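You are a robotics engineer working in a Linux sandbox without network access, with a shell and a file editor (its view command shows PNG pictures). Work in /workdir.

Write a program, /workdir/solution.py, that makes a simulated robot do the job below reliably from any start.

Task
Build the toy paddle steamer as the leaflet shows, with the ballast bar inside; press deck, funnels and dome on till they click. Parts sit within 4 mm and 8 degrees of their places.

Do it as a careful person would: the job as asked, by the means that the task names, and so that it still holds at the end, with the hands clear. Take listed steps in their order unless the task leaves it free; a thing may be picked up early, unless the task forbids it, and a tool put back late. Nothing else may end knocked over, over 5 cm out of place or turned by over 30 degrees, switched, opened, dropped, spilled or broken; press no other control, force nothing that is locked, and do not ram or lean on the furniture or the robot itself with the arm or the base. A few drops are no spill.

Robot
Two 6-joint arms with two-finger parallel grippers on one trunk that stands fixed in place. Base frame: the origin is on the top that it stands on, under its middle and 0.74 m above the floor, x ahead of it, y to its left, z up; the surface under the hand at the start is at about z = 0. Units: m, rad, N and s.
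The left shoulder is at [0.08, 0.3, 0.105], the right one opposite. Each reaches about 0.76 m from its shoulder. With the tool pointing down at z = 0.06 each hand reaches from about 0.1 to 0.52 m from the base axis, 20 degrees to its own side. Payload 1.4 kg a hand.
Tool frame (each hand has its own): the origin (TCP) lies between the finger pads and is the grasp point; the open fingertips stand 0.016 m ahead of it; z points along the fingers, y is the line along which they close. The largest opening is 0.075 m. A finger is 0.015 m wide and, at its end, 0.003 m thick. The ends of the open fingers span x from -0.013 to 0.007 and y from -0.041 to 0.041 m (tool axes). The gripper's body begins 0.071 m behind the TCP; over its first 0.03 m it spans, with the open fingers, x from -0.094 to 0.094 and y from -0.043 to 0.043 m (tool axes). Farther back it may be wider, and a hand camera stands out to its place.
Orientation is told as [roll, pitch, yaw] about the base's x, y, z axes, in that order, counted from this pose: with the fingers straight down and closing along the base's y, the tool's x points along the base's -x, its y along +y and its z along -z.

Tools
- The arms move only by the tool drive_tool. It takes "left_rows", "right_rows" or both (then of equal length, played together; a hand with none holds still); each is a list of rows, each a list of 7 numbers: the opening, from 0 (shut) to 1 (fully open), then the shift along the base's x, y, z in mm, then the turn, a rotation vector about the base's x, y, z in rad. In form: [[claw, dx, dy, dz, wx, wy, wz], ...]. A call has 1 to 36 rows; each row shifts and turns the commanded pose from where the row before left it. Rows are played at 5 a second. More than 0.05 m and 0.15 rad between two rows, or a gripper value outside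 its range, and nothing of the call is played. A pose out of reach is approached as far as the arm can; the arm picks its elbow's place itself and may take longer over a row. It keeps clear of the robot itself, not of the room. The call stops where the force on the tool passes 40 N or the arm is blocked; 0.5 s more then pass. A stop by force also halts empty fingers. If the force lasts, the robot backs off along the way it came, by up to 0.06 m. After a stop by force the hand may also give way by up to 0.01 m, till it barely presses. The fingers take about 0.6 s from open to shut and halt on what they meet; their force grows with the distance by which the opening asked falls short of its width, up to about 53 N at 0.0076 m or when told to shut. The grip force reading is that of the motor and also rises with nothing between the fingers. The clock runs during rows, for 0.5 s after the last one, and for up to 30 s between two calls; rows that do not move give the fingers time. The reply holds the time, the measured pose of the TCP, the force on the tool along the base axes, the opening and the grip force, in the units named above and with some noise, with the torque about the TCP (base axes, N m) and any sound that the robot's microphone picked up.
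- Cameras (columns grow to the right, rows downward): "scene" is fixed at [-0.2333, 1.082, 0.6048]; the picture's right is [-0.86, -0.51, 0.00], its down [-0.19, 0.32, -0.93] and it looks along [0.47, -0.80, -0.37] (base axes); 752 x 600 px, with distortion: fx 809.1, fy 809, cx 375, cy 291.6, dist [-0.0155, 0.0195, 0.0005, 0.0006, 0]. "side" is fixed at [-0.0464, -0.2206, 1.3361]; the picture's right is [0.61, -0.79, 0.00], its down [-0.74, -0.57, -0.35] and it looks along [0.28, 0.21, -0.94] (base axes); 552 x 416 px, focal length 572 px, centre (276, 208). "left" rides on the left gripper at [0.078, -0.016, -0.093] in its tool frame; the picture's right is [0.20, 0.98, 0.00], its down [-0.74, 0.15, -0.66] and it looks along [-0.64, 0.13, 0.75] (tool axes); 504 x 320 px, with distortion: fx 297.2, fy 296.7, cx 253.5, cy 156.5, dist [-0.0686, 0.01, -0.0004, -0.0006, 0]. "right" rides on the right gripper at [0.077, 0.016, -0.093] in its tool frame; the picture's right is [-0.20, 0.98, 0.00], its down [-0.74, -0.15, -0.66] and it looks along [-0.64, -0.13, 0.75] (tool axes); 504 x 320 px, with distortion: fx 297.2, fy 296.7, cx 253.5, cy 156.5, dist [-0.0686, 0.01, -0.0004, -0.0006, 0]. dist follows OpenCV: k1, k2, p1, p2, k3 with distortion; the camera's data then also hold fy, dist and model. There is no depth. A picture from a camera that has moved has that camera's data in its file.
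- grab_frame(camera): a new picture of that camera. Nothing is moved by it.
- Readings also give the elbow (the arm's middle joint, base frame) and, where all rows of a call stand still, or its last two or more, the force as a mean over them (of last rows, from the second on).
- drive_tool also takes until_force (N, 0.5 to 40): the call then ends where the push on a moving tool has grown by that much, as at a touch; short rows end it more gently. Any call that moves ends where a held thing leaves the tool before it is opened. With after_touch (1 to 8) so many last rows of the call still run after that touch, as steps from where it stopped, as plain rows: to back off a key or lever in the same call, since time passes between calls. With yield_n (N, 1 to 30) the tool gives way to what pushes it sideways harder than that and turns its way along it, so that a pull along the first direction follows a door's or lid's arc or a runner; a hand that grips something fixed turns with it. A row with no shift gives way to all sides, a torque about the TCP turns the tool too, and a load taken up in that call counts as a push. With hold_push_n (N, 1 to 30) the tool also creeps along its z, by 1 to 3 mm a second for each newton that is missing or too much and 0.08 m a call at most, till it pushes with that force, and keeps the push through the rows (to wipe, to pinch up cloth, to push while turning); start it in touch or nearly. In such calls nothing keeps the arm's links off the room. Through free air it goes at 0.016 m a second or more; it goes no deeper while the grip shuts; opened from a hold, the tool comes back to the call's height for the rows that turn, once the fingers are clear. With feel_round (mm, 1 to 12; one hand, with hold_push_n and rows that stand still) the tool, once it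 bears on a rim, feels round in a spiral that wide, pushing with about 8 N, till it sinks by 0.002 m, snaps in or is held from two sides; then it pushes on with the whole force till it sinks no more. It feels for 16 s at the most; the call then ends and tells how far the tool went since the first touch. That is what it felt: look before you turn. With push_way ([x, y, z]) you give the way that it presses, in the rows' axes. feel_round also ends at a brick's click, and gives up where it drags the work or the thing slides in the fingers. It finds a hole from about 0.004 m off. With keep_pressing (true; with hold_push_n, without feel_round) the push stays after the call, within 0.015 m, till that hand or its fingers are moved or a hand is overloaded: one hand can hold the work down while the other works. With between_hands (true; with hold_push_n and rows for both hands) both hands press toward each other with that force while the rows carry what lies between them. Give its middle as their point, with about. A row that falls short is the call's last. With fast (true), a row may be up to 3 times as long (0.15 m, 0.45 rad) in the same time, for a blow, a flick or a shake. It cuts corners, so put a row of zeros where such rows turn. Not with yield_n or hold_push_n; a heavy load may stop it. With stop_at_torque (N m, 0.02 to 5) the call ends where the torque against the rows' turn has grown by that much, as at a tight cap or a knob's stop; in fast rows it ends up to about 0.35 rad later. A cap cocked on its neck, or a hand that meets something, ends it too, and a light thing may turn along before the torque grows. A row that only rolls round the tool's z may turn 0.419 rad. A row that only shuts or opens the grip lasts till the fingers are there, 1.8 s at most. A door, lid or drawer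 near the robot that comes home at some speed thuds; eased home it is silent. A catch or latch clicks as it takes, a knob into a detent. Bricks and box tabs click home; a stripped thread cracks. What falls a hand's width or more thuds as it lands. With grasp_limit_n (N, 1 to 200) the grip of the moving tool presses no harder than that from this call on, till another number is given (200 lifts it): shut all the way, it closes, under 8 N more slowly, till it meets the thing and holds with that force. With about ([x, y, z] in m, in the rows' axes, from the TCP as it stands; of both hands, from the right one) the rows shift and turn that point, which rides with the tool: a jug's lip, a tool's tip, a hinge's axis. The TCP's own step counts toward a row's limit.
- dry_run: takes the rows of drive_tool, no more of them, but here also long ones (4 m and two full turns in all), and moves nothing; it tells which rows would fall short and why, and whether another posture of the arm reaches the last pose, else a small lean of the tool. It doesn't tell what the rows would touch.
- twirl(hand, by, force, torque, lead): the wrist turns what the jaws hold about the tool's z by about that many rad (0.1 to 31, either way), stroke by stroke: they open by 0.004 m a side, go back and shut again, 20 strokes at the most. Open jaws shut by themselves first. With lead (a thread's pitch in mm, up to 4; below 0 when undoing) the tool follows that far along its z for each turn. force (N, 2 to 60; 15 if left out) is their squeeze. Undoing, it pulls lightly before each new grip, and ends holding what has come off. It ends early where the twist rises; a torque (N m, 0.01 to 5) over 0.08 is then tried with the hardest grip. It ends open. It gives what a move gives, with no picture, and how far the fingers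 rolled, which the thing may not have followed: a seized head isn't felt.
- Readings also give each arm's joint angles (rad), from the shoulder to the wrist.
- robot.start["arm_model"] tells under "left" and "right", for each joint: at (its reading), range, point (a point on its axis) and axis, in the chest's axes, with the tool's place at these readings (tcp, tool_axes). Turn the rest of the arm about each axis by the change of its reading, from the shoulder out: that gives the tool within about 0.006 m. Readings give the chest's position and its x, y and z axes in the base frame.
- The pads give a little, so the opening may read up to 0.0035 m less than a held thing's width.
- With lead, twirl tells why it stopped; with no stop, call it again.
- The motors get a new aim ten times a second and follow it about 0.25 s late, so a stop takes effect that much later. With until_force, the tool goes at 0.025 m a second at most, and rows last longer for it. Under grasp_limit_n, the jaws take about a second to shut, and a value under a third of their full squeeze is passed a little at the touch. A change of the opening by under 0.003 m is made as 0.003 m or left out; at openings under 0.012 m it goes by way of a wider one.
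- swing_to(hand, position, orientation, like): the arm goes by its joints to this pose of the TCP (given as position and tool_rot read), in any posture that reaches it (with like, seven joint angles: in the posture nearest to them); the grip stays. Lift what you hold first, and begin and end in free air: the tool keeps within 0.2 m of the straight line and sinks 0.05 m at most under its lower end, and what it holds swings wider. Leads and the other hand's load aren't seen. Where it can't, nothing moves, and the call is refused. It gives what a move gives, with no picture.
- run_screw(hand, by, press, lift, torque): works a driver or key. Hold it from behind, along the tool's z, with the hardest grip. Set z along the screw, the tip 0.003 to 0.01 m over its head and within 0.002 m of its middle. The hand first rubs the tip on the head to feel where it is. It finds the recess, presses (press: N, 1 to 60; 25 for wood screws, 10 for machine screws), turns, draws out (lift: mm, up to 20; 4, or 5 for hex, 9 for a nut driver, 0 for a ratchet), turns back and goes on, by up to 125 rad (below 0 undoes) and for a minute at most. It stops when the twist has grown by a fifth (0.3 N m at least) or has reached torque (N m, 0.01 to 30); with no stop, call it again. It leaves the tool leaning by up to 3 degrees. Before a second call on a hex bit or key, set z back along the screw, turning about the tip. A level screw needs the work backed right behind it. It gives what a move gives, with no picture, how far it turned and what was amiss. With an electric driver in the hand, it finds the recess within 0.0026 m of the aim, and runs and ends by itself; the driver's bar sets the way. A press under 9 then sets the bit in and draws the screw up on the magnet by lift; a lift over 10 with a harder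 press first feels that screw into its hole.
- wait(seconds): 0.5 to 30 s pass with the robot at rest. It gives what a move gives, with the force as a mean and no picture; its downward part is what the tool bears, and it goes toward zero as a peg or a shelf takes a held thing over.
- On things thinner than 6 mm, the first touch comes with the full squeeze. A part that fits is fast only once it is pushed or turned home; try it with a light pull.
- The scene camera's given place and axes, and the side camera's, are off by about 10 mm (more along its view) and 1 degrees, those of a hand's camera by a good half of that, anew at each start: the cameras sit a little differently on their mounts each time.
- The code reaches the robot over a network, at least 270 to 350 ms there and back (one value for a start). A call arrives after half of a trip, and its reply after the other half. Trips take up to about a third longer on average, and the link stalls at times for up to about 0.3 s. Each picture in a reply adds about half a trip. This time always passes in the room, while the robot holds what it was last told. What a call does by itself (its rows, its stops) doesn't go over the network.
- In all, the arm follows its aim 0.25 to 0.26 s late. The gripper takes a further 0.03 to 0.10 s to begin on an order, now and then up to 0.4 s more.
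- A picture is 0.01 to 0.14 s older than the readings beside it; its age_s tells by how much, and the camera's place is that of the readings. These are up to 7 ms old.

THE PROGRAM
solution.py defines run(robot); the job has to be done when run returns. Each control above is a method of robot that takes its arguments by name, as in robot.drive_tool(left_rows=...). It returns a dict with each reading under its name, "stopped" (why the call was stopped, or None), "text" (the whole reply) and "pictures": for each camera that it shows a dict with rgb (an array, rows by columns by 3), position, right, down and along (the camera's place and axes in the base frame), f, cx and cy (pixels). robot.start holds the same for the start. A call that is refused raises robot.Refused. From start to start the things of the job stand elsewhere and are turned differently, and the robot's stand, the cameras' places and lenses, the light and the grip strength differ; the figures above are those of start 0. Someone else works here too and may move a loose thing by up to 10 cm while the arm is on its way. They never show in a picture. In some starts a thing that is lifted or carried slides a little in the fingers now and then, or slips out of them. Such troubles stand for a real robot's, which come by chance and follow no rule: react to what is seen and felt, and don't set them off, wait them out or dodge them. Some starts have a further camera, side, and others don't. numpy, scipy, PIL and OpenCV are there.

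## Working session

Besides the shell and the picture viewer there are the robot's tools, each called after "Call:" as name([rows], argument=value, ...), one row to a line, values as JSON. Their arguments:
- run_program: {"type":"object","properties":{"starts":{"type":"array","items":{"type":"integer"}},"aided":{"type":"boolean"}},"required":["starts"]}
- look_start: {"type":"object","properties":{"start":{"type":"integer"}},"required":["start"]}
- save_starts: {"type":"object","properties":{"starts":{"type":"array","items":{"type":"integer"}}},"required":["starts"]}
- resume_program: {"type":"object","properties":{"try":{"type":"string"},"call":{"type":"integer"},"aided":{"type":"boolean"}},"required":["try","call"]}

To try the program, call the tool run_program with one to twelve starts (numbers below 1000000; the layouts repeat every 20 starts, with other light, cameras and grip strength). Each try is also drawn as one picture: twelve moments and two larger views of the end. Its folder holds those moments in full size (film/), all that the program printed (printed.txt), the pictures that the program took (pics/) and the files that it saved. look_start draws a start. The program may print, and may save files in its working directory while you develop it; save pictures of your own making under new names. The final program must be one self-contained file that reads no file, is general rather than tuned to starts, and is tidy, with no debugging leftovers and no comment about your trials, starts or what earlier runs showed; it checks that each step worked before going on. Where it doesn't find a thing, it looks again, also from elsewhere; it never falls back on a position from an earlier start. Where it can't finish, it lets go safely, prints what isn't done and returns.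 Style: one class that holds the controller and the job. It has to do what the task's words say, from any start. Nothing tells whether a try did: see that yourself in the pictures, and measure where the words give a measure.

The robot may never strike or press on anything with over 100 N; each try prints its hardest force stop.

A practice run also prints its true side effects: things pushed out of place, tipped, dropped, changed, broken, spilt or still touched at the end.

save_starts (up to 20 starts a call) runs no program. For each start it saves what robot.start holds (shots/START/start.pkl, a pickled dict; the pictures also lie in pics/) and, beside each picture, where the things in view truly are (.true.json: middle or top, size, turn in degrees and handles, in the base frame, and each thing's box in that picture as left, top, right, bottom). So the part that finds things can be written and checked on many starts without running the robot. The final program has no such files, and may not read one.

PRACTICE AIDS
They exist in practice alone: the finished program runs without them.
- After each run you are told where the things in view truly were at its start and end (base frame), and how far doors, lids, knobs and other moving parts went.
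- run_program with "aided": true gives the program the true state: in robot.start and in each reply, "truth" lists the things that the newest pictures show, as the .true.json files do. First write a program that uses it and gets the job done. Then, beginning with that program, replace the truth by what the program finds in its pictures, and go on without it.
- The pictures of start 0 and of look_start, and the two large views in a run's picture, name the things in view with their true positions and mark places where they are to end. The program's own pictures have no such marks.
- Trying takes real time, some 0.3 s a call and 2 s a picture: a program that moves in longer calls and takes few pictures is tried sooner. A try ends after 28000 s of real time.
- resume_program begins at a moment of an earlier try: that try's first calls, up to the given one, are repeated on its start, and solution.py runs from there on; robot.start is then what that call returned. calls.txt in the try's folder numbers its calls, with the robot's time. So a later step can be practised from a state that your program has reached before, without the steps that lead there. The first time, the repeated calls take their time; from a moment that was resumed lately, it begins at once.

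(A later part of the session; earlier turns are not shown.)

```bash
cd /workdir; cat src/g_move.py src/h_plan.py
```

```text
    # -----------------------------------------------------------------------------------------
    # Moving the arms
    # -----------------------------------------------------------------------------------------

    def tool_at(self, arm, q):
        """Where the tool truly is at such readings of the joints."""
        return motion(self.state[arm.slot]) @ forward(arm.side, q + self.joint_errors(arm, self.state))

    def readings_for(self, arm, tool):
        """What the joints read when the tool truly is at that pose, in their range or not."""
        foot = motion(self.state[arm.slot])
        return backward(arm.side, inverse(foot) @ tool) - self.joint_errors(arm, self.state)

    def posture_for(self, arm, tool):
        return posture(arm.side, forward(arm.side, self.readings_for(arm, tool)))

    def drive(self, arm, commands, pace=1.0, rest=1, **options):
        """Plays the rows that lead the arm's command through the given joint angles."""
        path = [arm.command]
        for goal in np.clip(commands, JOINT_LOW, JOINT_HIGH):
            steps = 6 * steps_between(forward(arm.side, np.linspace(path[-1], goal, 7)))
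            count = max(norm(steps[:, :3]).max() / 0.045, norm(steps[:, 3:]).max() / 0.14) / pace
            path += list(np.linspace(path[-1], goal, int(count) + 2)[1:])
        rows = rows_for(arm.side, path + path[-1:] * rest, arm.claw)
        for first in range(0, len(rows), 36):
            reply = self.robot.drive_tool(**{arm.hand + "_rows": rows[first:first + 36]}, **options)
            self.read(reply)
            if reply["stopped"] or "out of reach" in reply["text"]:
                for each in self.arms:
                    each.command, each.in_step = each.q, False
                raise RuntimeError(f"the {arm.hand} arm stopped: {reply['stopped'] or 'out of reach'}")
        arm.command = path[-1]

    def fall_in_step(self, arm):
        """After a stop the commanded pose is not known; a swing on the spot sets it anew."""
        tool = forward(arm.side, arm.command)
        angles = Rotation.from_matrix((tool @ FINGERS_DOWN)[:3, :3]).as_euler("xyz")
        with suppress(self.robot.Refused):
            self.read(self.robot.swing_to(hand=arm.hand, position=tool[:3, 3].tolist(),
                                          orientation=angles.tolist()))
            arm.in_step = True

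    def reaches(self, arm, tools, opening):
        """Asks the robot whether the arm gets to these poses, one after the other, clear of its body."""
        self.make_room_for(arm)
        first, *others = [self.posture_for(arm, tool) for tool in tools]
        up, onward = self.route(arm, first)
        if self.own_room(arm, self.tool_at(arm, np.array(onward + others)), opening).min() < -0.002:
            return False
        way = subdivided([arm.q, *up, *onward], 0.3)[-33:]
        path = [arm.command, *way[1:], *np.add([first, *others], OVERSHOOT)]
        rows = rows_for(arm.side, path, opening / FULL_OPENING)
        return "fall short" not in self.robot.dry_run(**{arm.hand + "_rows": rows})["text"]

    def lead(self, arm, q, ways):
        """How far joints are to be commanded ahead to turn those ways (1 or -1); with 0 they are slack."""
        weight = SAG + (arm.load.weight if arm.load else 0)
        return ways * (friction(arm.side, q) + np.where(ways > 0, *arm.sticking)) - push_lead(arm.side, q, weight)

    def slack(self, arm):
        """The command under which no joint is pulled either way."""
        return arm.q + self.lead(arm, arm.q, 0)

    def follow(self, arm, postures, **options):
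        """Moves through postures, commanding each joint ahead by as much as friction holds it back."""
        at, ways, commands = arm.q, np.clip((arm.command - self.slack(arm)) / arm.friction, -1, 1), []
        for q in postures:
            moving = np.abs(q - at) > 0.0006
            ways, at = np.where(moving, np.sign(q - at), ways), np.where(moving, q, at)
            commands.append(at + self.lead(arm, at, ways))
        self.drive(arm, commands, **options)

    def glide(self, arm, tool, stride=0.006, bias=(0, 0, 0)):
        """Moves the tool to a pose in a straight line; all the while it is drawn aside by `bias`."""
        poses = shift(bias) @ straight(self.pose_of(arm), tool, stride)
        self.follow(arm, [self.posture_for(arm, pose) for pose in poses])

    def nudge(self, arm, step):
        """Turns joints by small angles, and learns how hard they stick.

        Under a steady pull a joint sticks and then jumps; a short pull moves it more finely.
        """
        goal, slack = arm.q + step, self.slack(arm)
        pulled = arm.q + self.lead(arm, arm.q, np.sign(step))
        if np.abs(step).max() < 0.012:
            self.drive(arm, [slack, *[pulled + PULSE_GAIN * step] * 2, slack], rest=0)
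        else:
            shares = np.linspace(1, 0, int(np.abs(step).max() / 0.02) + 3)**1.3
            self.drive(arm, pulled + np.outer(1 - shares, step), rest=2)
        joints = (step < 0).astype(int), np.arange(6)
        short = np.clip(np.sign(step) * (goal - arm.q), -0.005, 0.008)
        arm.sticking[joints] = np.clip(arm.sticking[joints] + 0.6 * short, -0.6 * arm.friction, 0.02)

    def line_up(self, arm, goal, points, tolerance):
        """Nudges the joints till no point that rides with the tool is off its goal by the tolerance."""
        def distance():
            return norm(misses(arm.side, arm.q, goal, points, 1)[:-1].mean(axis=0))

        farthest = distance() + 0.006
        for leniency in np.linspace(1, 1.7, 8):
            around = misses(arm.side, arm.q + 1e-5 * np.eye(7, 6, -1), goal, points, tolerance)
            miss, slopes = around[0], (around[1:] - around[0]).reshape(6, -1) / 1e-5
            if norm(miss).max() < leniency:
                return
            for joints in JOINT_SETS:
                step, some = np.zeros(6), slopes[joints]
                step[joints] = np.linalg.solve(some @ some.T + 400 * np.eye(len(joints)), -some @ miss.ravel())
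                step = (arm.q + step).clip(JOINT_LOW + 0.02, JOINT_HIGH - 0.02) - arm.q
                step[np.abs(slopes).max(axis=1) * np.abs(step) < 0.4] = 0
                if norm(miss + (step @ slopes).reshape(-1, 3)).max() < 0.8 * leniency:
                    break
            self.nudge(arm, step)
            if distance() > farthest:
                break
        if distance() > 0.006:
            arm.sticking[:], arm.in_step = 0, False
            raise RuntimeError(f"something is in the way of the {arm.hand} hand")

    def sink(self, arm, level=0.0):
        """Lowers the tool gently, with the shoulder alone; tells whether it gets down to a level."""
        stride = 0.005
        while stride < 0.009 and self.pose_of(arm)[2, 3] > level:
            height = forward(arm.side, arm.q)[2, 3]
            command = dipped(arm.side, arm.q, stride) + self.lead(arm, arm.q, SHOULDER)
            self.drive(arm, np.linspace(arm.command, command, 4)[1:])
            if height - forward(arm.side, arm.q)[2, 3] < 0.0012:
                stride += 0.003
        return self.pose_of(arm)[2, 3] <= level

    def shuffle(self, arm, tool, way):
        """Walks the load on from a pose of the tool in short hops; at a wall the soft wrist gives way.

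        After each hop the load is set down with a wiggle.
        """
        goal = arm.q
        for distance in np.array([0, 2.5, 5, 7.5, 10]) * MM:
            height = self.tool_at(arm, np.r_[arm.q[:3], goal[3:]])[2, 3]
            goal = self.posture_for(arm, lifted(shift(distance * way) @ tool, height - tool[2, 3]))
            ways = np.clip((goal - arm.q) / 0.002 - 0.5 * SHOULDER, -1, 1)
            hop = goal + self.lead(arm, goal, ways)
            down = dipped(arm.side, goal, 0.004) + self.lead(arm, goal, ways * [1, 0, 1, 1, 1, 0] + SHOULDER)
            self.drive(arm, [hop, hop, down - WIGGLE, down - WIGGLE, down + WIGGLE, down + WIGGLE, down], rest=0)

    def set_opening(self, arm, width):
        arm.claw = min(width / FULL_OPENING, 1.0)
        self.drive(arm, [arm.command], grasp_limit_n=GRIP_FORCE)

    def surroundings(self, without=None):
        """A search tree of points on everything that a hand must not touch, but for the table."""
        points = [apply(pose, shape.points) for shape, pose in self.solids(without)]
        return cKDTree(np.vstack(points + self.fences), balanced_tree=False, compact_nodes=False)

    def own_room(self, arm, tools, opening):
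        """How much nearer the hand may come to the robot itself, by its readings as well as in truth."""
        return np.minimum(body_room(arm.side, self.readings_for(arm, tools) + OVERSHOOT, opening),
                          body_room(arm.side, backward(arm.side, tools), opening) + 0.004)

    def height_of(self, points):
        """How far points are above the board or the table."""
        return points[..., 2] - BOARD_TOP * (self.on_board(points) > -0.005)

    def clearance(self, arm, tools, surroundings):
        """How near the hand and its load come to anything, for each pose of the tool."""
        opening = round(max(arm.opening, arm.claw * FULL_OPENING), 3)
        centres, radii = hand_balls(opening)
        if arm.load:
            load = apply(arm.hold, thinned(arm.load.shape.points, 0.008))
            centres, radii = np.vstack([centres, load]), np.r_[radii, np.full(len(load), 0.002)]
        placed = apply(tools, centres)
        near = np.minimum(surroundings.query(placed, eps=0.1, distance_upper_bound=0.1)[0], self.height_of(placed))
        return np.minimum((near - radii).min(axis=-1), self.own_room(arm, tools, opening) + 0.008)

    def route(self, arm, goal):
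        """Postures that lead up as far as is needed to clear everything, and on across and down."""
        surroundings = self.surroundings(arm.load)
        ends = [self.pose_of(arm), self.tool_at(arm, goal)]
        routes = []
        for drawn_in, height in product((0, 0.5, 1), np.arange(0.03, 0.3, 0.025)):
            rises = [np.unique(np.linspace(0, max(height - end[2, 3], 0), 4)) for end in ends]
            up, down = [[self.posture_for(arm, tool) for tool in lifted(end, rise)]
                        for end, rise in zip(ends, rises)]
            tops = np.array([up[-1], down[-1]])
            across = [tops[0], *(tops + drawn_in * (PARKED - tops) * [0, 1, 1, 1, 1, 0]), tops[1]]
            room = min(self.clearance(arm, self.tool_at(arm, subdivided(across, 0.06)), surroundings).min(),
                       self.own_room(arm, self.tool_at(arm, np.array(up + down)), 0.05).min() + 0.018)
            routes.append((room, up[1:], across[1:3] * bool(drawn_in) + down[::-1]))
            if room > 0.018:
                break
        return max(routes, key=lambda route: route[0])[1:]

    def make_room_for(self, arm):
        for other in self.arms:
            if other is not arm and norm(other.q - PARKED) > 0.2:
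                self.travel(other, PARKED)

    def travel(self, arm, goal, opening=None):
        """Goes to a posture by a free way, after the other arm has been parked."""
        if goal is not PARKED:
            self.make_room_for(arm)
        arm.sticking /= 2
        claw = arm.claw
        arm.claw = new_claw = claw if opening is None or arm.load else opening / FULL_OPENING
        up, onward = self.route(arm, goal)
        if up and new_claw != claw:
            arm.claw = claw
            self.follow(arm, up, rest=0)
            up, arm.claw = [], new_claw
        self.follow(arm, up + onward, pace=0.7 if arm.load else 1.0, rest=2)
        if not arm.in_step or np.abs(arm.q - goal).max() > 0.05:
            self.fall_in_step(arm)

    # -----------------------------------------------------------------------------------------
    # Choosing the hand, the grasp and, if need be, a stop on the way
    # -----------------------------------------------------------------------------------------

    def awkwardness(self, arm, tools, widths, rise, surroundings, pressing=False):
        """A cost for poses of the tool that it also has to rise from; infinite where it can't."""
        cost = np.full(tools.shape[:-2], np.inf)
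        able = tools[..., 2, 2] < -0.15
        q = np.array([self.readings_for(arm, lifted(tools[able], height)) for height in (0, rise)])
        room = joint_room(q).min(axis=0)
        able[able] = room > 0.03
        cost[able] = 1.5 * ramp(room[room > 0.03], 0.25, 0.03)**2
        if pressing:
            q = self.readings_for(arm, tools[able])
            cost[able] += 2 * ramp(joint_room(q + push_lead(arm.side, q, 25)), 0, -0.2)
        sight = tools[..., 2, :3] @ arm.camera.local[:3, 2]
        cost += 1.5 * (1 + tools[..., 2, 2]) + 2 * ramp(sight, -0.7, 0.1)
        for width in np.unique(widths):
            some = able & (widths == width)
            opening = min(width + JAW_PLAY, FULL_OPENING)
            centres, radii = hand_balls(opening)
            placed = apply(tools[some], centres)
            floor = (self.height_of(placed) - radii).min(axis=-1)
            fine = np.where(floor > 0, 3 * ramp(floor, 0.002, 0), np.inf)
            if surroundings:
                near = surroundings.query(placed[floor > 0], eps=0.05, distance_upper_bound=0.08)[0]
                fine[floor > 0] += np.interp((near - radii).min(axis=-1) / MM, [-3, 0, 3, 8], [30, 4, 1, 0],
                                             left=np.inf)
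                free = np.isfinite(fine)
                own = self.own_room(arm, lifted(tools[some][free, None], [0, rise, 0.05]), opening).min(axis=1)
                fine[free] += np.interp(own / MM, [0, 5, 15], [2.5, 0.8, 0], left=np.inf)
            cost[some] += fine
        return cost

    def tried_before(self, failures, tools):
        """A cost for poses of the tool that are like one that has failed."""
        return sum(1.5 * ramp((tools[..., :3, :3] * failed[:3, :3]).sum(axis=(-2, -1)), 2.5, 3)
                   * (norm(tools[..., :3, 3] - failed[:3, 3]) < 0.02) for failed in failures)

    def grasp_costs(self, part, pose, rise, surroundings=None, pressing=False):
        """The cost of holding a part at a pose, for each arm, twin and grasp."""
        tools = (pose @ part.twins)[:, None] @ part.grasps.tools
        costs = [self.awkwardness(arm, tools, part.grasps.widths, rise, surroundings, pressing)
                 for arm in self.arms]
        return costs + part.grasps.costs / 2 + self.tried_before(part.failed_grasps, tools)

    def stops_for(self, part, surroundings):
        """Poses in which a part can be put down, at the freest spots of the board."""
        spots = apply(self.pose_of(self.board),
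                      np.mgrid[-0.14:0.15:0.01, -0.35:0.36:0.01, BOARD_TOP:1].reshape(3, -1).T)
        room = np.minimum(surroundings.query(spots + [0, 0, 0.015])[0], self.on_board(spots) + 0.03)
        lying = np.vstack([headings(part, rest, 12) @ resting(part.shape, rest)
                           for rest in (*part.rests, *part.tips_from)])
        points, stops = thinned(part.shape.points, 0.008), []
        for _ in range(5):
            spot = spots[room.argmax()]
            room[norm(spots - spot) < 0.1] = -1
            placed = apply(shift(spot) @ lying, points)
            free = surroundings.query(placed, distance_upper_bound=0.02)[0].min(axis=1) > 0.01
            stops += list(shift(spot) @ lying[free])
        return stops

    def costs_ahead(self, costs):
        """From the costs of the grasps at the seat and at each stop, those of going on to the seat."""
        ahead = costs[:1]
        for _ in range(3):
            onward = STOP_COST + (costs[1:] + ahead.min(axis=0)).min(axis=(1, 2), keepdims=True)
            ahead = np.vstack([costs[:1], costs[1:] + onward])
        return ahead

    def plan(self, part, askew=False):
        """The arm and grasp with which to take a part, and its next stop; None for its seat."""
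        part.grasps = grasps_of(part, askew)
        pose, tools = self.pose_of(part), part.twins[:, None] @ part.grasps.tools
        surroundings = self.surroundings(part)
        taking = self.grasp_costs(part, pose, 0.02, surroundings)
        seating = self.grasp_costs(part, self.seat_of(part), part.mouths[0] + HOVER, surroundings, part.clicks)
        costs = np.where(part.grasps.seats, seating.min(axis=1), np.inf)[None]
        stops, checked, refusals = [None], {0}, 0
        while refusals < MOST_REFUSALS:
            if len(stops) == 1 and (taking.min(axis=1) + costs).min() > STOP_COST:
                stops += self.stops_for(part, surroundings)
                costs = np.array([*costs] + [self.grasp_costs(part, at, 0.02).min(axis=1) for at in stops[1:]])
            total = taking.min(axis=1) + self.costs_ahead(costs)
            if np.isinf(total.min()):
                break
            stop, side, grasp = np.unravel_index(total.argmin(), total.shape)
            twin = taking[side, :, grasp].argmin()
            arm, tool, width = self.arms[side], tools[twin, grasp], part.grasps.widths[grasp]
            way = [pose @ backed_off(part, tool), pose @ tool, lifted(pose @ tool, 0.025)]
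            if stop not in checked:
                checked.add(stop)
                costs[stop] = self.grasp_costs(part, stops[stop], 0.02, surroundings).min(axis=1)
            elif self.reaches(arm, way, min(width + JAW_PLAY, FULL_OPENING)):
                return Record(arm=arm, tool=tool, width=width, stop=stops[stop], cost=total.min())
            else:
                refusals += 1
                taking[side] += self.tried_before([pose @ tool], pose @ tools) / 2
                taking[side, twin, grasp] = np.inf
        if askew:
            raise RuntimeError(f"no hand can get at the {part.name}")
        return self.plan(part, askew=True)
```

```bash
cd /workdir; cat src/i_job.py
```

```text
    # -----------------------------------------------------------------------------------------
    # Handling a part
    # -----------------------------------------------------------------------------------------

    def widest_opening(self, arm, part, tool, width):
        """How wide the fingers can stand open round a part without coming near anything else."""
        surroundings = self.surroundings(part)
        for play in np.linspace(2.6, 1, 5) * JAW_PLAY:
            opening = min(round(width + play, 3), FULL_OPENING)
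            centres, radii = hand_balls(opening)
            placed = apply(tool, centres)
            room = np.minimum(surroundings.query(placed)[0] - 0.004, self.height_of(placed))
            if (room > radii).all() and self.own_room(arm, tool, opening) > 0.008:
                break
        return opening

    def approach(self, arm, part, tool, opening):
        """Brings the open fingers to a pose on a part, with a look from above and one from close by."""
        clear = backed_off(part, tool)
        roomy = self.own_room(arm, self.pose_of(part) @ clear, FULL_OPENING) > 0.015
        self.travel(arm, self.posture_for(arm, self.pose_of(part) @ clear), FULL_OPENING if roomy else opening)
        self.look(arm)
        if not part.seen:
            raise RuntimeError(f"the {part.name} is not where it was")
        arm.claw = opening / FULL_OPENING
        self.glide(arm, self.pose_of(part) @ clear)
        arm.way_out = self.pose_of(arm)
        self.glide(arm, self.pose_of(part) @ tool @ shift([0, 0, -0.003]), stride=0.003)
        self.look(arm)
        if part.seen is False:
            raise RuntimeError(f"the {part.name} is not between the fingers")
        tips = PAD + np.outer([-0.5, 0.5], [0, opening, 0])
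        self.line_up(arm, self.posture_for(arm, self.pose_of(part) @ tool), tips, 0.001)

    def withdraw(self, arm):
        """Takes the open fingers back along their own length."""
        way_out, arm.way_out = arm.way_out, None
        if way_out is not None:
            self.glide(arm, way_out, stride=0.004)

    def pick_up(self, part, plan):
        """Grips a part, checks the grip by its width, and lifts it."""
        arm, tool = plan.arm, self.pose_of(part) @ plan.tool
        part.failed_grasps.append(tool)     # it has failed if the part is planned for here again
        self.approach(arm, part, plan.tool, self.widest_opening(arm, part, tool, plan.width))
        self.set_opening(arm, 0)
        if not -0.004 < arm.opening - plan.width < 0.002:
            self.set_opening(arm, max(arm.opening, plan.width) + JAW_PLAY)
            raise RuntimeError(f"the fingers did not close on the {part.name}")
        missed = vector_of(inverse(plan.tool) @ self.relative(part, arm))
        arm.hold = inverse(plan.tool @ motion(missed * [1, 0, 1, 0, 1, 0]))
        arm.load, arm.way_out, arm.taken_from = part, None, self.pose_of(part)
        arm.chances = 2 if plan.stop is None else 1
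        self.note_stand(part)
        self.put(part, arm, self.pose_of(arm) @ arm.hold, IN_HAND, tool)
        self.glide(arm, lifted(self.pose_of(arm), max(part.mouths[0] + HOVER, 0.025)), stride=0.003)

    def note_stand(self, part):
        """The holder that a part is taken from stays behind as an obstacle."""
        if part.in_stand:
            pose = self.pose_of(part) @ inverse(part.rests[0])
            place = shift([*pose[:2, 3], BOARD_TOP]) @ turn(Z, np.arctan2(-pose[0, 1], pose[1, 1]))
            self.fixtures.append((part.stand, inverse(self.pose_of(self.board)) @ place))
            part.in_stand, part.shape = False, part.bare

    def carry(self, arm, carrier, places):
        """Takes the load to well above the place that suits the arm best, and gives that place."""
        part = arm.load
        places, surroundings = (places[:, None] @ part.twins).reshape(-1, 4, 4), self.surroundings(part)
        tools = self.pose_of(carrier) @ places @ inverse(arm.hold)
        widths = np.full(len(tools), round(arm.opening, 3))
        low, high = (0, part.mouths[0]) if carrier else (0.002, 0.002)
        costs = self.awkwardness(arm, lifted(tools, low), widths, high, surroundings, carrier and part.clicks)
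        if np.isinf(costs.min()):
            raise RuntimeError(f"the {part.name} cannot be put down the way it is held")
        above = lifted(tools[costs.argmin()], high + np.arange(0.016, 0.07, 0.004))
        room = np.minimum(self.clearance(arm, above, surroundings), 0.008)
        self.travel(arm, self.posture_for(arm, above[room.argmax()]))
        arm.carried_as = arm.hold
        return places[costs.argmin()]

    def tool_for(self, arm, place):
        """Where the tool has to be for its load to be at a place on its carrier."""
        return self.pose_of(arm.load.carrier) @ place @ self.relative(arm.load, arm)

    def watch(self, arm):
        """Looks at the load and the boat; gives how much more of the boat's outline is found than missed."""
        part = arm.load
        self.look(arm)
        if part.seen is False or gap(part, arm.hold, arm.carried_as) > max(0.006, 0.15 * part.shape.radius):
            raise RuntimeError(f"the {part.name} has shifted in the fingers")
        return sum(thing.fit.length * (1 if thing.seen else -1)
                   for thing in self.things if self.aboard(thing) and thing.seen is not None)

    def sight_boat(self, arm):
        """Makes sure of where the boat is; a load that hides it is held out to either side."""
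        if self.watch(arm) > WELL_SEEN:
            return
        back, tool, found = arm.q, self.pose_of(arm), 0
        for side in (0.06, -0.06):
            self.travel(arm, self.posture_for(arm, lifted(tool, HOVER) @ shift([0, side, 0])))
            found += self.watch(arm)
        if found < WELL_SEEN:
            raise RuntimeError("the boat is not where it was")
        self.travel(arm, back)

    def hover(self, arm, place):
        """Lines the load up by sight just above a place on its carrier.

        Only the shoulder is left to move for the last millimetres, which keeps the aim.
        """
        tolerance = np.array([0.1 * MM + 0.35 * arm.load.play] * 2 + [HOVER / 2])
        self.sight_boat(arm)
        for leniency in (1.2, 1.3, 1.5, 1.8, 2.2):
            goal = dipped(arm.side, self.posture_for(arm, self.tool_for(arm, place)), -HOVER)
            points = apply(self.relative(arm, arm.load), foot_of(arm.load, place))
            if norm(misses(arm.side, arm.q, goal, points, tolerance)).max() < leniency:
                return
            self.line_up(arm, goal, points, tolerance)
            self.watch(arm)

    def foot_error(self, part, place):
        """How far the middle of a part's foot is beside a place, and its highest corner above it."""
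        errors = apply(self.relative(part.carrier, part) - place, foot_of(part, place))
        return np.r_[errors[:, :2].mean(axis=0), errors[:, 2].max()]

    def bottom_out(self, arm, seat, depth):
        """Slides the load down a fit of that depth till it rests; tells whether it is seen in its seat."""
        part, level = arm.load, self.tool_for(arm, seat)[2, 3]
        left = self.pose_of(arm)[2, 3] - level
        if left > 0.008:
            self.glide(arm, lifted(self.pose_of(arm), 0.003 - left), stride=0.0025)
        self.sink(arm, level)
        self.unsettle(self.hull, TOUCHED)
        self.look(arm)
        return self.foot_error(part, seat)[2] < max(0.003 + 0.002 * part.clicks, 0.4 * depth)

    def enter(self, arm, seat, height):
        """Taps the load on a mouth above its seat, here and there, till it goes in.

        Each tap that fails rules out the spots where it began and ended.  It also shows by how much
        the camera misjudges the height, and so the distance along its line of sight.
        """
        part, mouth = arm.load, lifted(seat, height)
        spots = part.play * np.mgrid[-5:5.1:0.25, -5:5.1:0.25, 0:1].reshape(3, -1).T
        open_yet, aim, biases = np.ones(len(spots)), np.zeros(3), [np.zeros(3)] * 2
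        for _ in range(MOST_TAPS):
            self.hover(arm, shift(aim) @ mouth)
            above, hold = arm.q, arm.hold
            entered = self.sink(arm, self.tool_for(arm, mouth)[2, 3] - min(0.45 * height, 0.004))
            self.unsettle(self.hull, TOUCHED)
            self.look(arm)
            pushed_up = apply(self.pose_of(arm) @ (arm.hold - hold), foot_of(part, seat))[:, 2].mean()
            if entered and pushed_up < 0.002:
                if height > part.mouths[-1] or self.bottom_out(arm, seat, height):
                    return
            error = self.foot_error(part, mouth)
            sight = unit(mouth[:3, 3] - self.relative(part.carrier, arm.camera)[:3, 3])
            if abs(error[2]) < 0.004:
                biases.append(sight / min(sight[2], -0.4) * np.clip(error[2], -0.003, 0.003) * [1, 1, 0])
            for spot in (aim, error):
                open_yet *= 1 - 0.7 * np.exp(-(norm((spots - spot)[:, :2]) / part.play)**2)
            off = (spots - np.mean(biases, axis=0)) @ (np.eye(3) - 0.6 * np.outer(sight, sight))
            aim = spots[np.argmax(open_yet / (1 + (norm(off[:, :2]) / MM)**2)**2)]
            self.line_up(arm, above, PAD[None], 0.002)
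        raise RuntimeError(f"the {part.name} does not go into its place")

    def ways_in(self, arm, seat):
        """For each corner of a pocket, the handiest first: the two ways to it and the load's slanted pose."""
        part, mouth = arm.load, lifted(seat, arm.load.mouths[0])
        middle, options = apply(mouth, foot_of(part, mouth)).mean(axis=0), []
        for signs in np.array(list(product((1, -1), repeat=2))):
            along, across = signs * part.slant
            place = (shift(middle - [*0.004 * signs, 0]) @ turn(Y, along) @ turn(X, -across)
                     @ shift(-middle) @ mouth)
            room = joint_room(self.readings_for(arm, self.tool_for(arm, place)))
            options.append((room, (self.pose_of(part.carrier)[:3, :2] * signs).T, place))
        return [option[1:] for option in sorted(options, key=lambda option: -option[0])]

    def edge_in(self, arm, seat):
        """Dips a corner of the load into a pocket, walks it against two walls and lowers the rest."""
        part = arm.load
        for (along, across), place in self.ways_in(arm, seat):
            self.sight_boat(arm)
            self.glide(arm, self.tool_for(arm, lifted(place, HOVER)), stride=0.003)
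            self.watch(arm)
            tool = self.tool_for(arm, place)
            self.glide(arm, tool, stride=0.003)
            for way in (along, across):
                self.shuffle(arm, tool, way)
                tool[:3, 3] = self.pose_of(arm)[:3, 3] + 0.002 * way
            felt = shift(self.foot_error(part, seat) * [1, 1, 0]) @ seat
            self.glide(arm, self.tool_for(arm, felt), stride=0.004, bias=0.002 * (along + across))
            if self.bottom_out(arm, seat, part.mouths[0]):
                return
            self.glide(arm, lifted(self.pose_of(arm), 2 * HOVER), stride=0.003)
        raise RuntimeError(f"the {part.name} does not go into its place")

    def set_down(self, arm, pose):
        """Lowers the load onto the board, at a pose that it has been carried to, and lets go."""
        self.look(arm)
        self.glide(arm, lifted(pose @ self.relative(arm.load, arm), 0.005), stride=0.004)
        self.sink(arm)
        self.let_go(arm)

    def press(self, arm, part):
        """Pushes straight down, harder and harder, till the part clicks or the fingers slide."""
        slack, height = self.slack(arm), self.pose_of(arm)[2, 3]
        for push in range(15, 51, 5):
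            if part.clicked or norm(arm.force) > 33 or self.pose_of(arm)[2, 3] < height - 0.008:
                break
            self.drive(arm, [slack + push_lead(arm.side, arm.q, push)], pace=0.15, grasp_limit_n=200)
        self.drive(arm, [self.slack(arm)], pace=0.3)

    def let_go(self, arm):
        part, pose = arm.load, self.pose_of(arm.load)
        self.drive(arm, [self.slack(arm)], pace=0.1)
        arm.load, arm.way_out = None, pose @ backed_off(part, self.relative(part, arm))
        self.put(part, None, pose, LYING_ANYHOW)
        self.set_opening(arm, arm.opening + JAW_PLAY)
        self.withdraw(arm)

    def press_home(self, part):
        """Presses a part that lies in its place down with the fingertips."""
        heading, tilt = np.mgrid[0:2 * HALF:HALF / 12, -0.8:0.81:0.1].reshape(2, -1)
        tools = turn(Z, heading) @ turn(Y, tilt) @ FINGERS_DOWN
        touch = np.where(tools[:, 2, :1] < 0.1, [5.9, 0, 13.7], [-6.8, 0, 12.4]) * MM
        tools = lifted(shift(part.pressed_at * [1, 0, 1]) @ tools @ shift(-touch), 0.004)
        placed, widths = self.pose_of(part) @ tools, np.full(len(tools), 2 * part.pressed_at[1])
        costs = np.array([self.awkwardness(arm, placed, widths, HOVER, self.surroundings(), True)
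                          for arm in self.arms]) + self.tried_before(part.failed_grasps, placed)
        if np.isinf(costs.min()):
            raise RuntimeError(f"no hand can press on the {part.name}")
        arm, tool = self.arms[costs.min(axis=1).argmin()], tools[costs.min(axis=0).argmin()]
        part.failed_grasps.append(self.pose_of(part) @ tool)
        self.approach(arm, part, tool, widths[0])
        self.sink(arm)
        part.presses += 1
        self.press(arm, part)
        self.withdraw(arm)
        self.inspect(part, arm)

    # -----------------------------------------------------------------------------------------
    # The job
    # -----------------------------------------------------------------------------------------

    def seat_of(self, part):
        return self.pose_of(part.carrier) @ part.seat

    def off_seat(self, part):
        """How far a part is from its place: a shift in its carrier's axes, and an angle."""
        pose = self.relative(part.carrier, part)
        turns = inverse(part.seat @ part.twins) @ pose
        angles = norm(vector_of(turns)[:, 3:])
        angle = np.arccos(min(turns[:, 2, 2].max(), 1)) if is_round(part) else angles.min()
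        return point_of(pose - part.seat, part.shape.centre), angle

    def in_place(self, part):
        """The distance of shining steel is hard to judge, but it only lies low and level in its pocket."""
        offset, angle = self.off_seat(part)
        top, due = [apply(pose, part.shape.corners)[:, 2].max()
                    for pose in (self.relative(part.carrier, part), part.seat)]
        farthest, steepest = (0.007, 0.07) if is_steel(part) else (0.0035, 0.12)
        return norm(offset[:2]) < farthest and abs(top - due) < 0.004 and angle < steepest

    def inspect(self, part, arm):
        """Looks at a part that was put on, from two sides; it counts as loose unless it sits in its place."""
        self.put(part, part.carrier, self.seat_of(part), RELEASED)
        self.unsettle(self.hull, TOUCHED)
        views = [self.look(arm)]
        sightings = int(bool(part.seen))
        while sightings < 2 and len(views) < 5:
            self.view_from_side(part, [arm], views)
            sightings += bool(part.seen)
            if part.seen is False and not part.clicked:
                self.put(part, part.carrier, self.seat_of(part), LYING_ANYHOW)
                sightings = int(bool(self.track(views[-1], part)))
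        if not part.clicked and (sightings < 2 or not self.in_place(part)):
            self.put(part, None, self.pose_of(part), LYING_ANYHOW)

    def put_on(self, arm):
        """Takes the load to its seat, presses it if it has to click, lets go and looks at it."""
        part = arm.load
        seat = self.carry(arm, part.carrier, part.seat[None])
        if part.slant:
            self.edge_in(arm, seat)
        else:
            for height in part.mouths:
                self.enter(arm, seat, height)
        if part.clicks:
            self.press(arm, part)
        self.let_go(arm)
        self.inspect(part, arm)

    def mount(self, part):
        """Brings a part from wherever it is to its seat, or to a stop on the way there."""
        if part.parent is None:
            self.locate(part)
            plan = self.plan(part)
            self.pick_up(part, plan)
            if plan.stop is not None:
                self.set_down(plan.arm, self.carry(plan.arm, None, plan.stop[None]))
        for arm in self.arms:
            if arm.load is part:
                self.put_on(arm)
        if self.aboard(part) and not self.done(part):
            self.press_home(part)
        if self.done(part):
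            self.settle(part)

    def done(self, part):
        """A part that stays silent under three of the hardest presses can be pressed no further."""
        return self.aboard(part) and (part.clicked or not part.clicks or part.presses >= 3)

    def undone(self):
        return [part for part in self.parts if not self.done(part)]

    def check_boat(self):
        """Looks the boat over from several sides, and has a close look at what seems out of place."""
        aboard = [part for part in self.parts if self.aboard(part)]
        held_down = [name for part in aboard for name in (part.carrier.name, part.covers)]
        views, doubts = [], np.zeros(len(aboard))
        for _ in range(4):
            self.view_from_side(self.hull, self.free_arms(), views)
            if self.hull.seen:
                doubts += [{None: 0, True: -1, False: 2}[part.seen] for part in aboard]
            elif not (self.find_boat(views) or self.find_boat(views + self.survey())):
                raise RuntimeError("the boat is nowhere to be seen")
        for part, doubt in zip(aboard, doubts):
            if doubt > 0 and not part.clicked and part.name not in held_down:
                self.inspect(part, self.viewpoint(part, self.free_arms(), [])[0])

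    def put_aside(self, arm):
        """Puts the load down at a free spot: squarely if the hand can manage that, else as it hangs."""
        stops = np.array(self.stops_for(arm.load, self.surroundings(arm.load)) + [arm.taken_from])
        try:
            pose = self.carry(arm, None, stops)
        except RuntimeError:
            hanging = (shift(stops[::4, None, :3, 3]) @ ROUND[::3] @ FINGERS_DOWN @ arm.hold).reshape(-1, 4, 4)
            lowest = apply(hanging, arm.load.shape.corners)[..., 2].min(axis=1)
            lowest = np.minimum(lowest, point_of(hanging @ inverse(arm.hold), TIP)[:, 2] - 0.002)
            pose = self.carry(arm, None, lifted(hanging, BOARD_TOP - lowest))
        self.set_down(arm, pose)

    def clear_off(self):
        """Parks the arms, and notices a load that has fallen out of the fingers."""
        for arm in self.arms:
            if arm.load:
                self.set_opening(arm, 0)
            if arm.load and arm.opening < 0.003:
                part, pose, arm.load = arm.load, self.pose_of(arm.load), None
                fall = self.height_of(apply(pose, part.shape.corners)).min()
                self.put(part, None, lifted(pose, -fall), LYING_ANYHOW)
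            self.withdraw(arm)
            self.travel(arm, PARKED)

    def recover(self):
        """After a mishap, finds out anew how things stand; a grip that has failed twice is given up."""
        self.clear_off()
        self.check_boat()
        if self.at_work.tries % 3 == 0:
            self.find_parts(self.survey())
        for arm in self.arms:
            arm.chances -= 1
            if arm.load and (arm.chances < 1 or arm.load is not self.undone()[0]):
                self.put_aside(arm)

    def work(self):
        """Puts the parts on in the leaflet's order, till all are on or one has failed too often."""
        mishap = False
        while self.undone() and self.undone()[0].tries < MOST_TRIES:
            try:
                self.undone()[0].tries += 1
                if mishap:
                    self.recover()
                self.at_work, mishap = self.undone()[0], False
                self.mount(self.at_work)
                if not self.undone():
                    self.check_boat()
            except (RuntimeError, self.robot.Refused) as trouble:
                print(f"Mishap: {trouble}")
                mishap = True

    def build(self):
        try:
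            self.get_bearings()
            self.fence_off()
            self.work()
        except (RuntimeError, self.robot.Refused) as trouble:
            print(f"Giving up: {trouble}")
        for arm in self.arms:
            with suppress(RuntimeError, self.robot.Refused):
                self.clear_off()
                if arm.load:
                    self.put_aside(arm)
                    self.clear_off()
        left = [part.name for part in self.parts if not self.aboard(part) or part.clicks != part.clicked]
        print("Not on, or not heard to click: " + ", ".join(left) if left else "The steamer is built.")


def run(robot):
    SteamerBuilder(robot).build()
```

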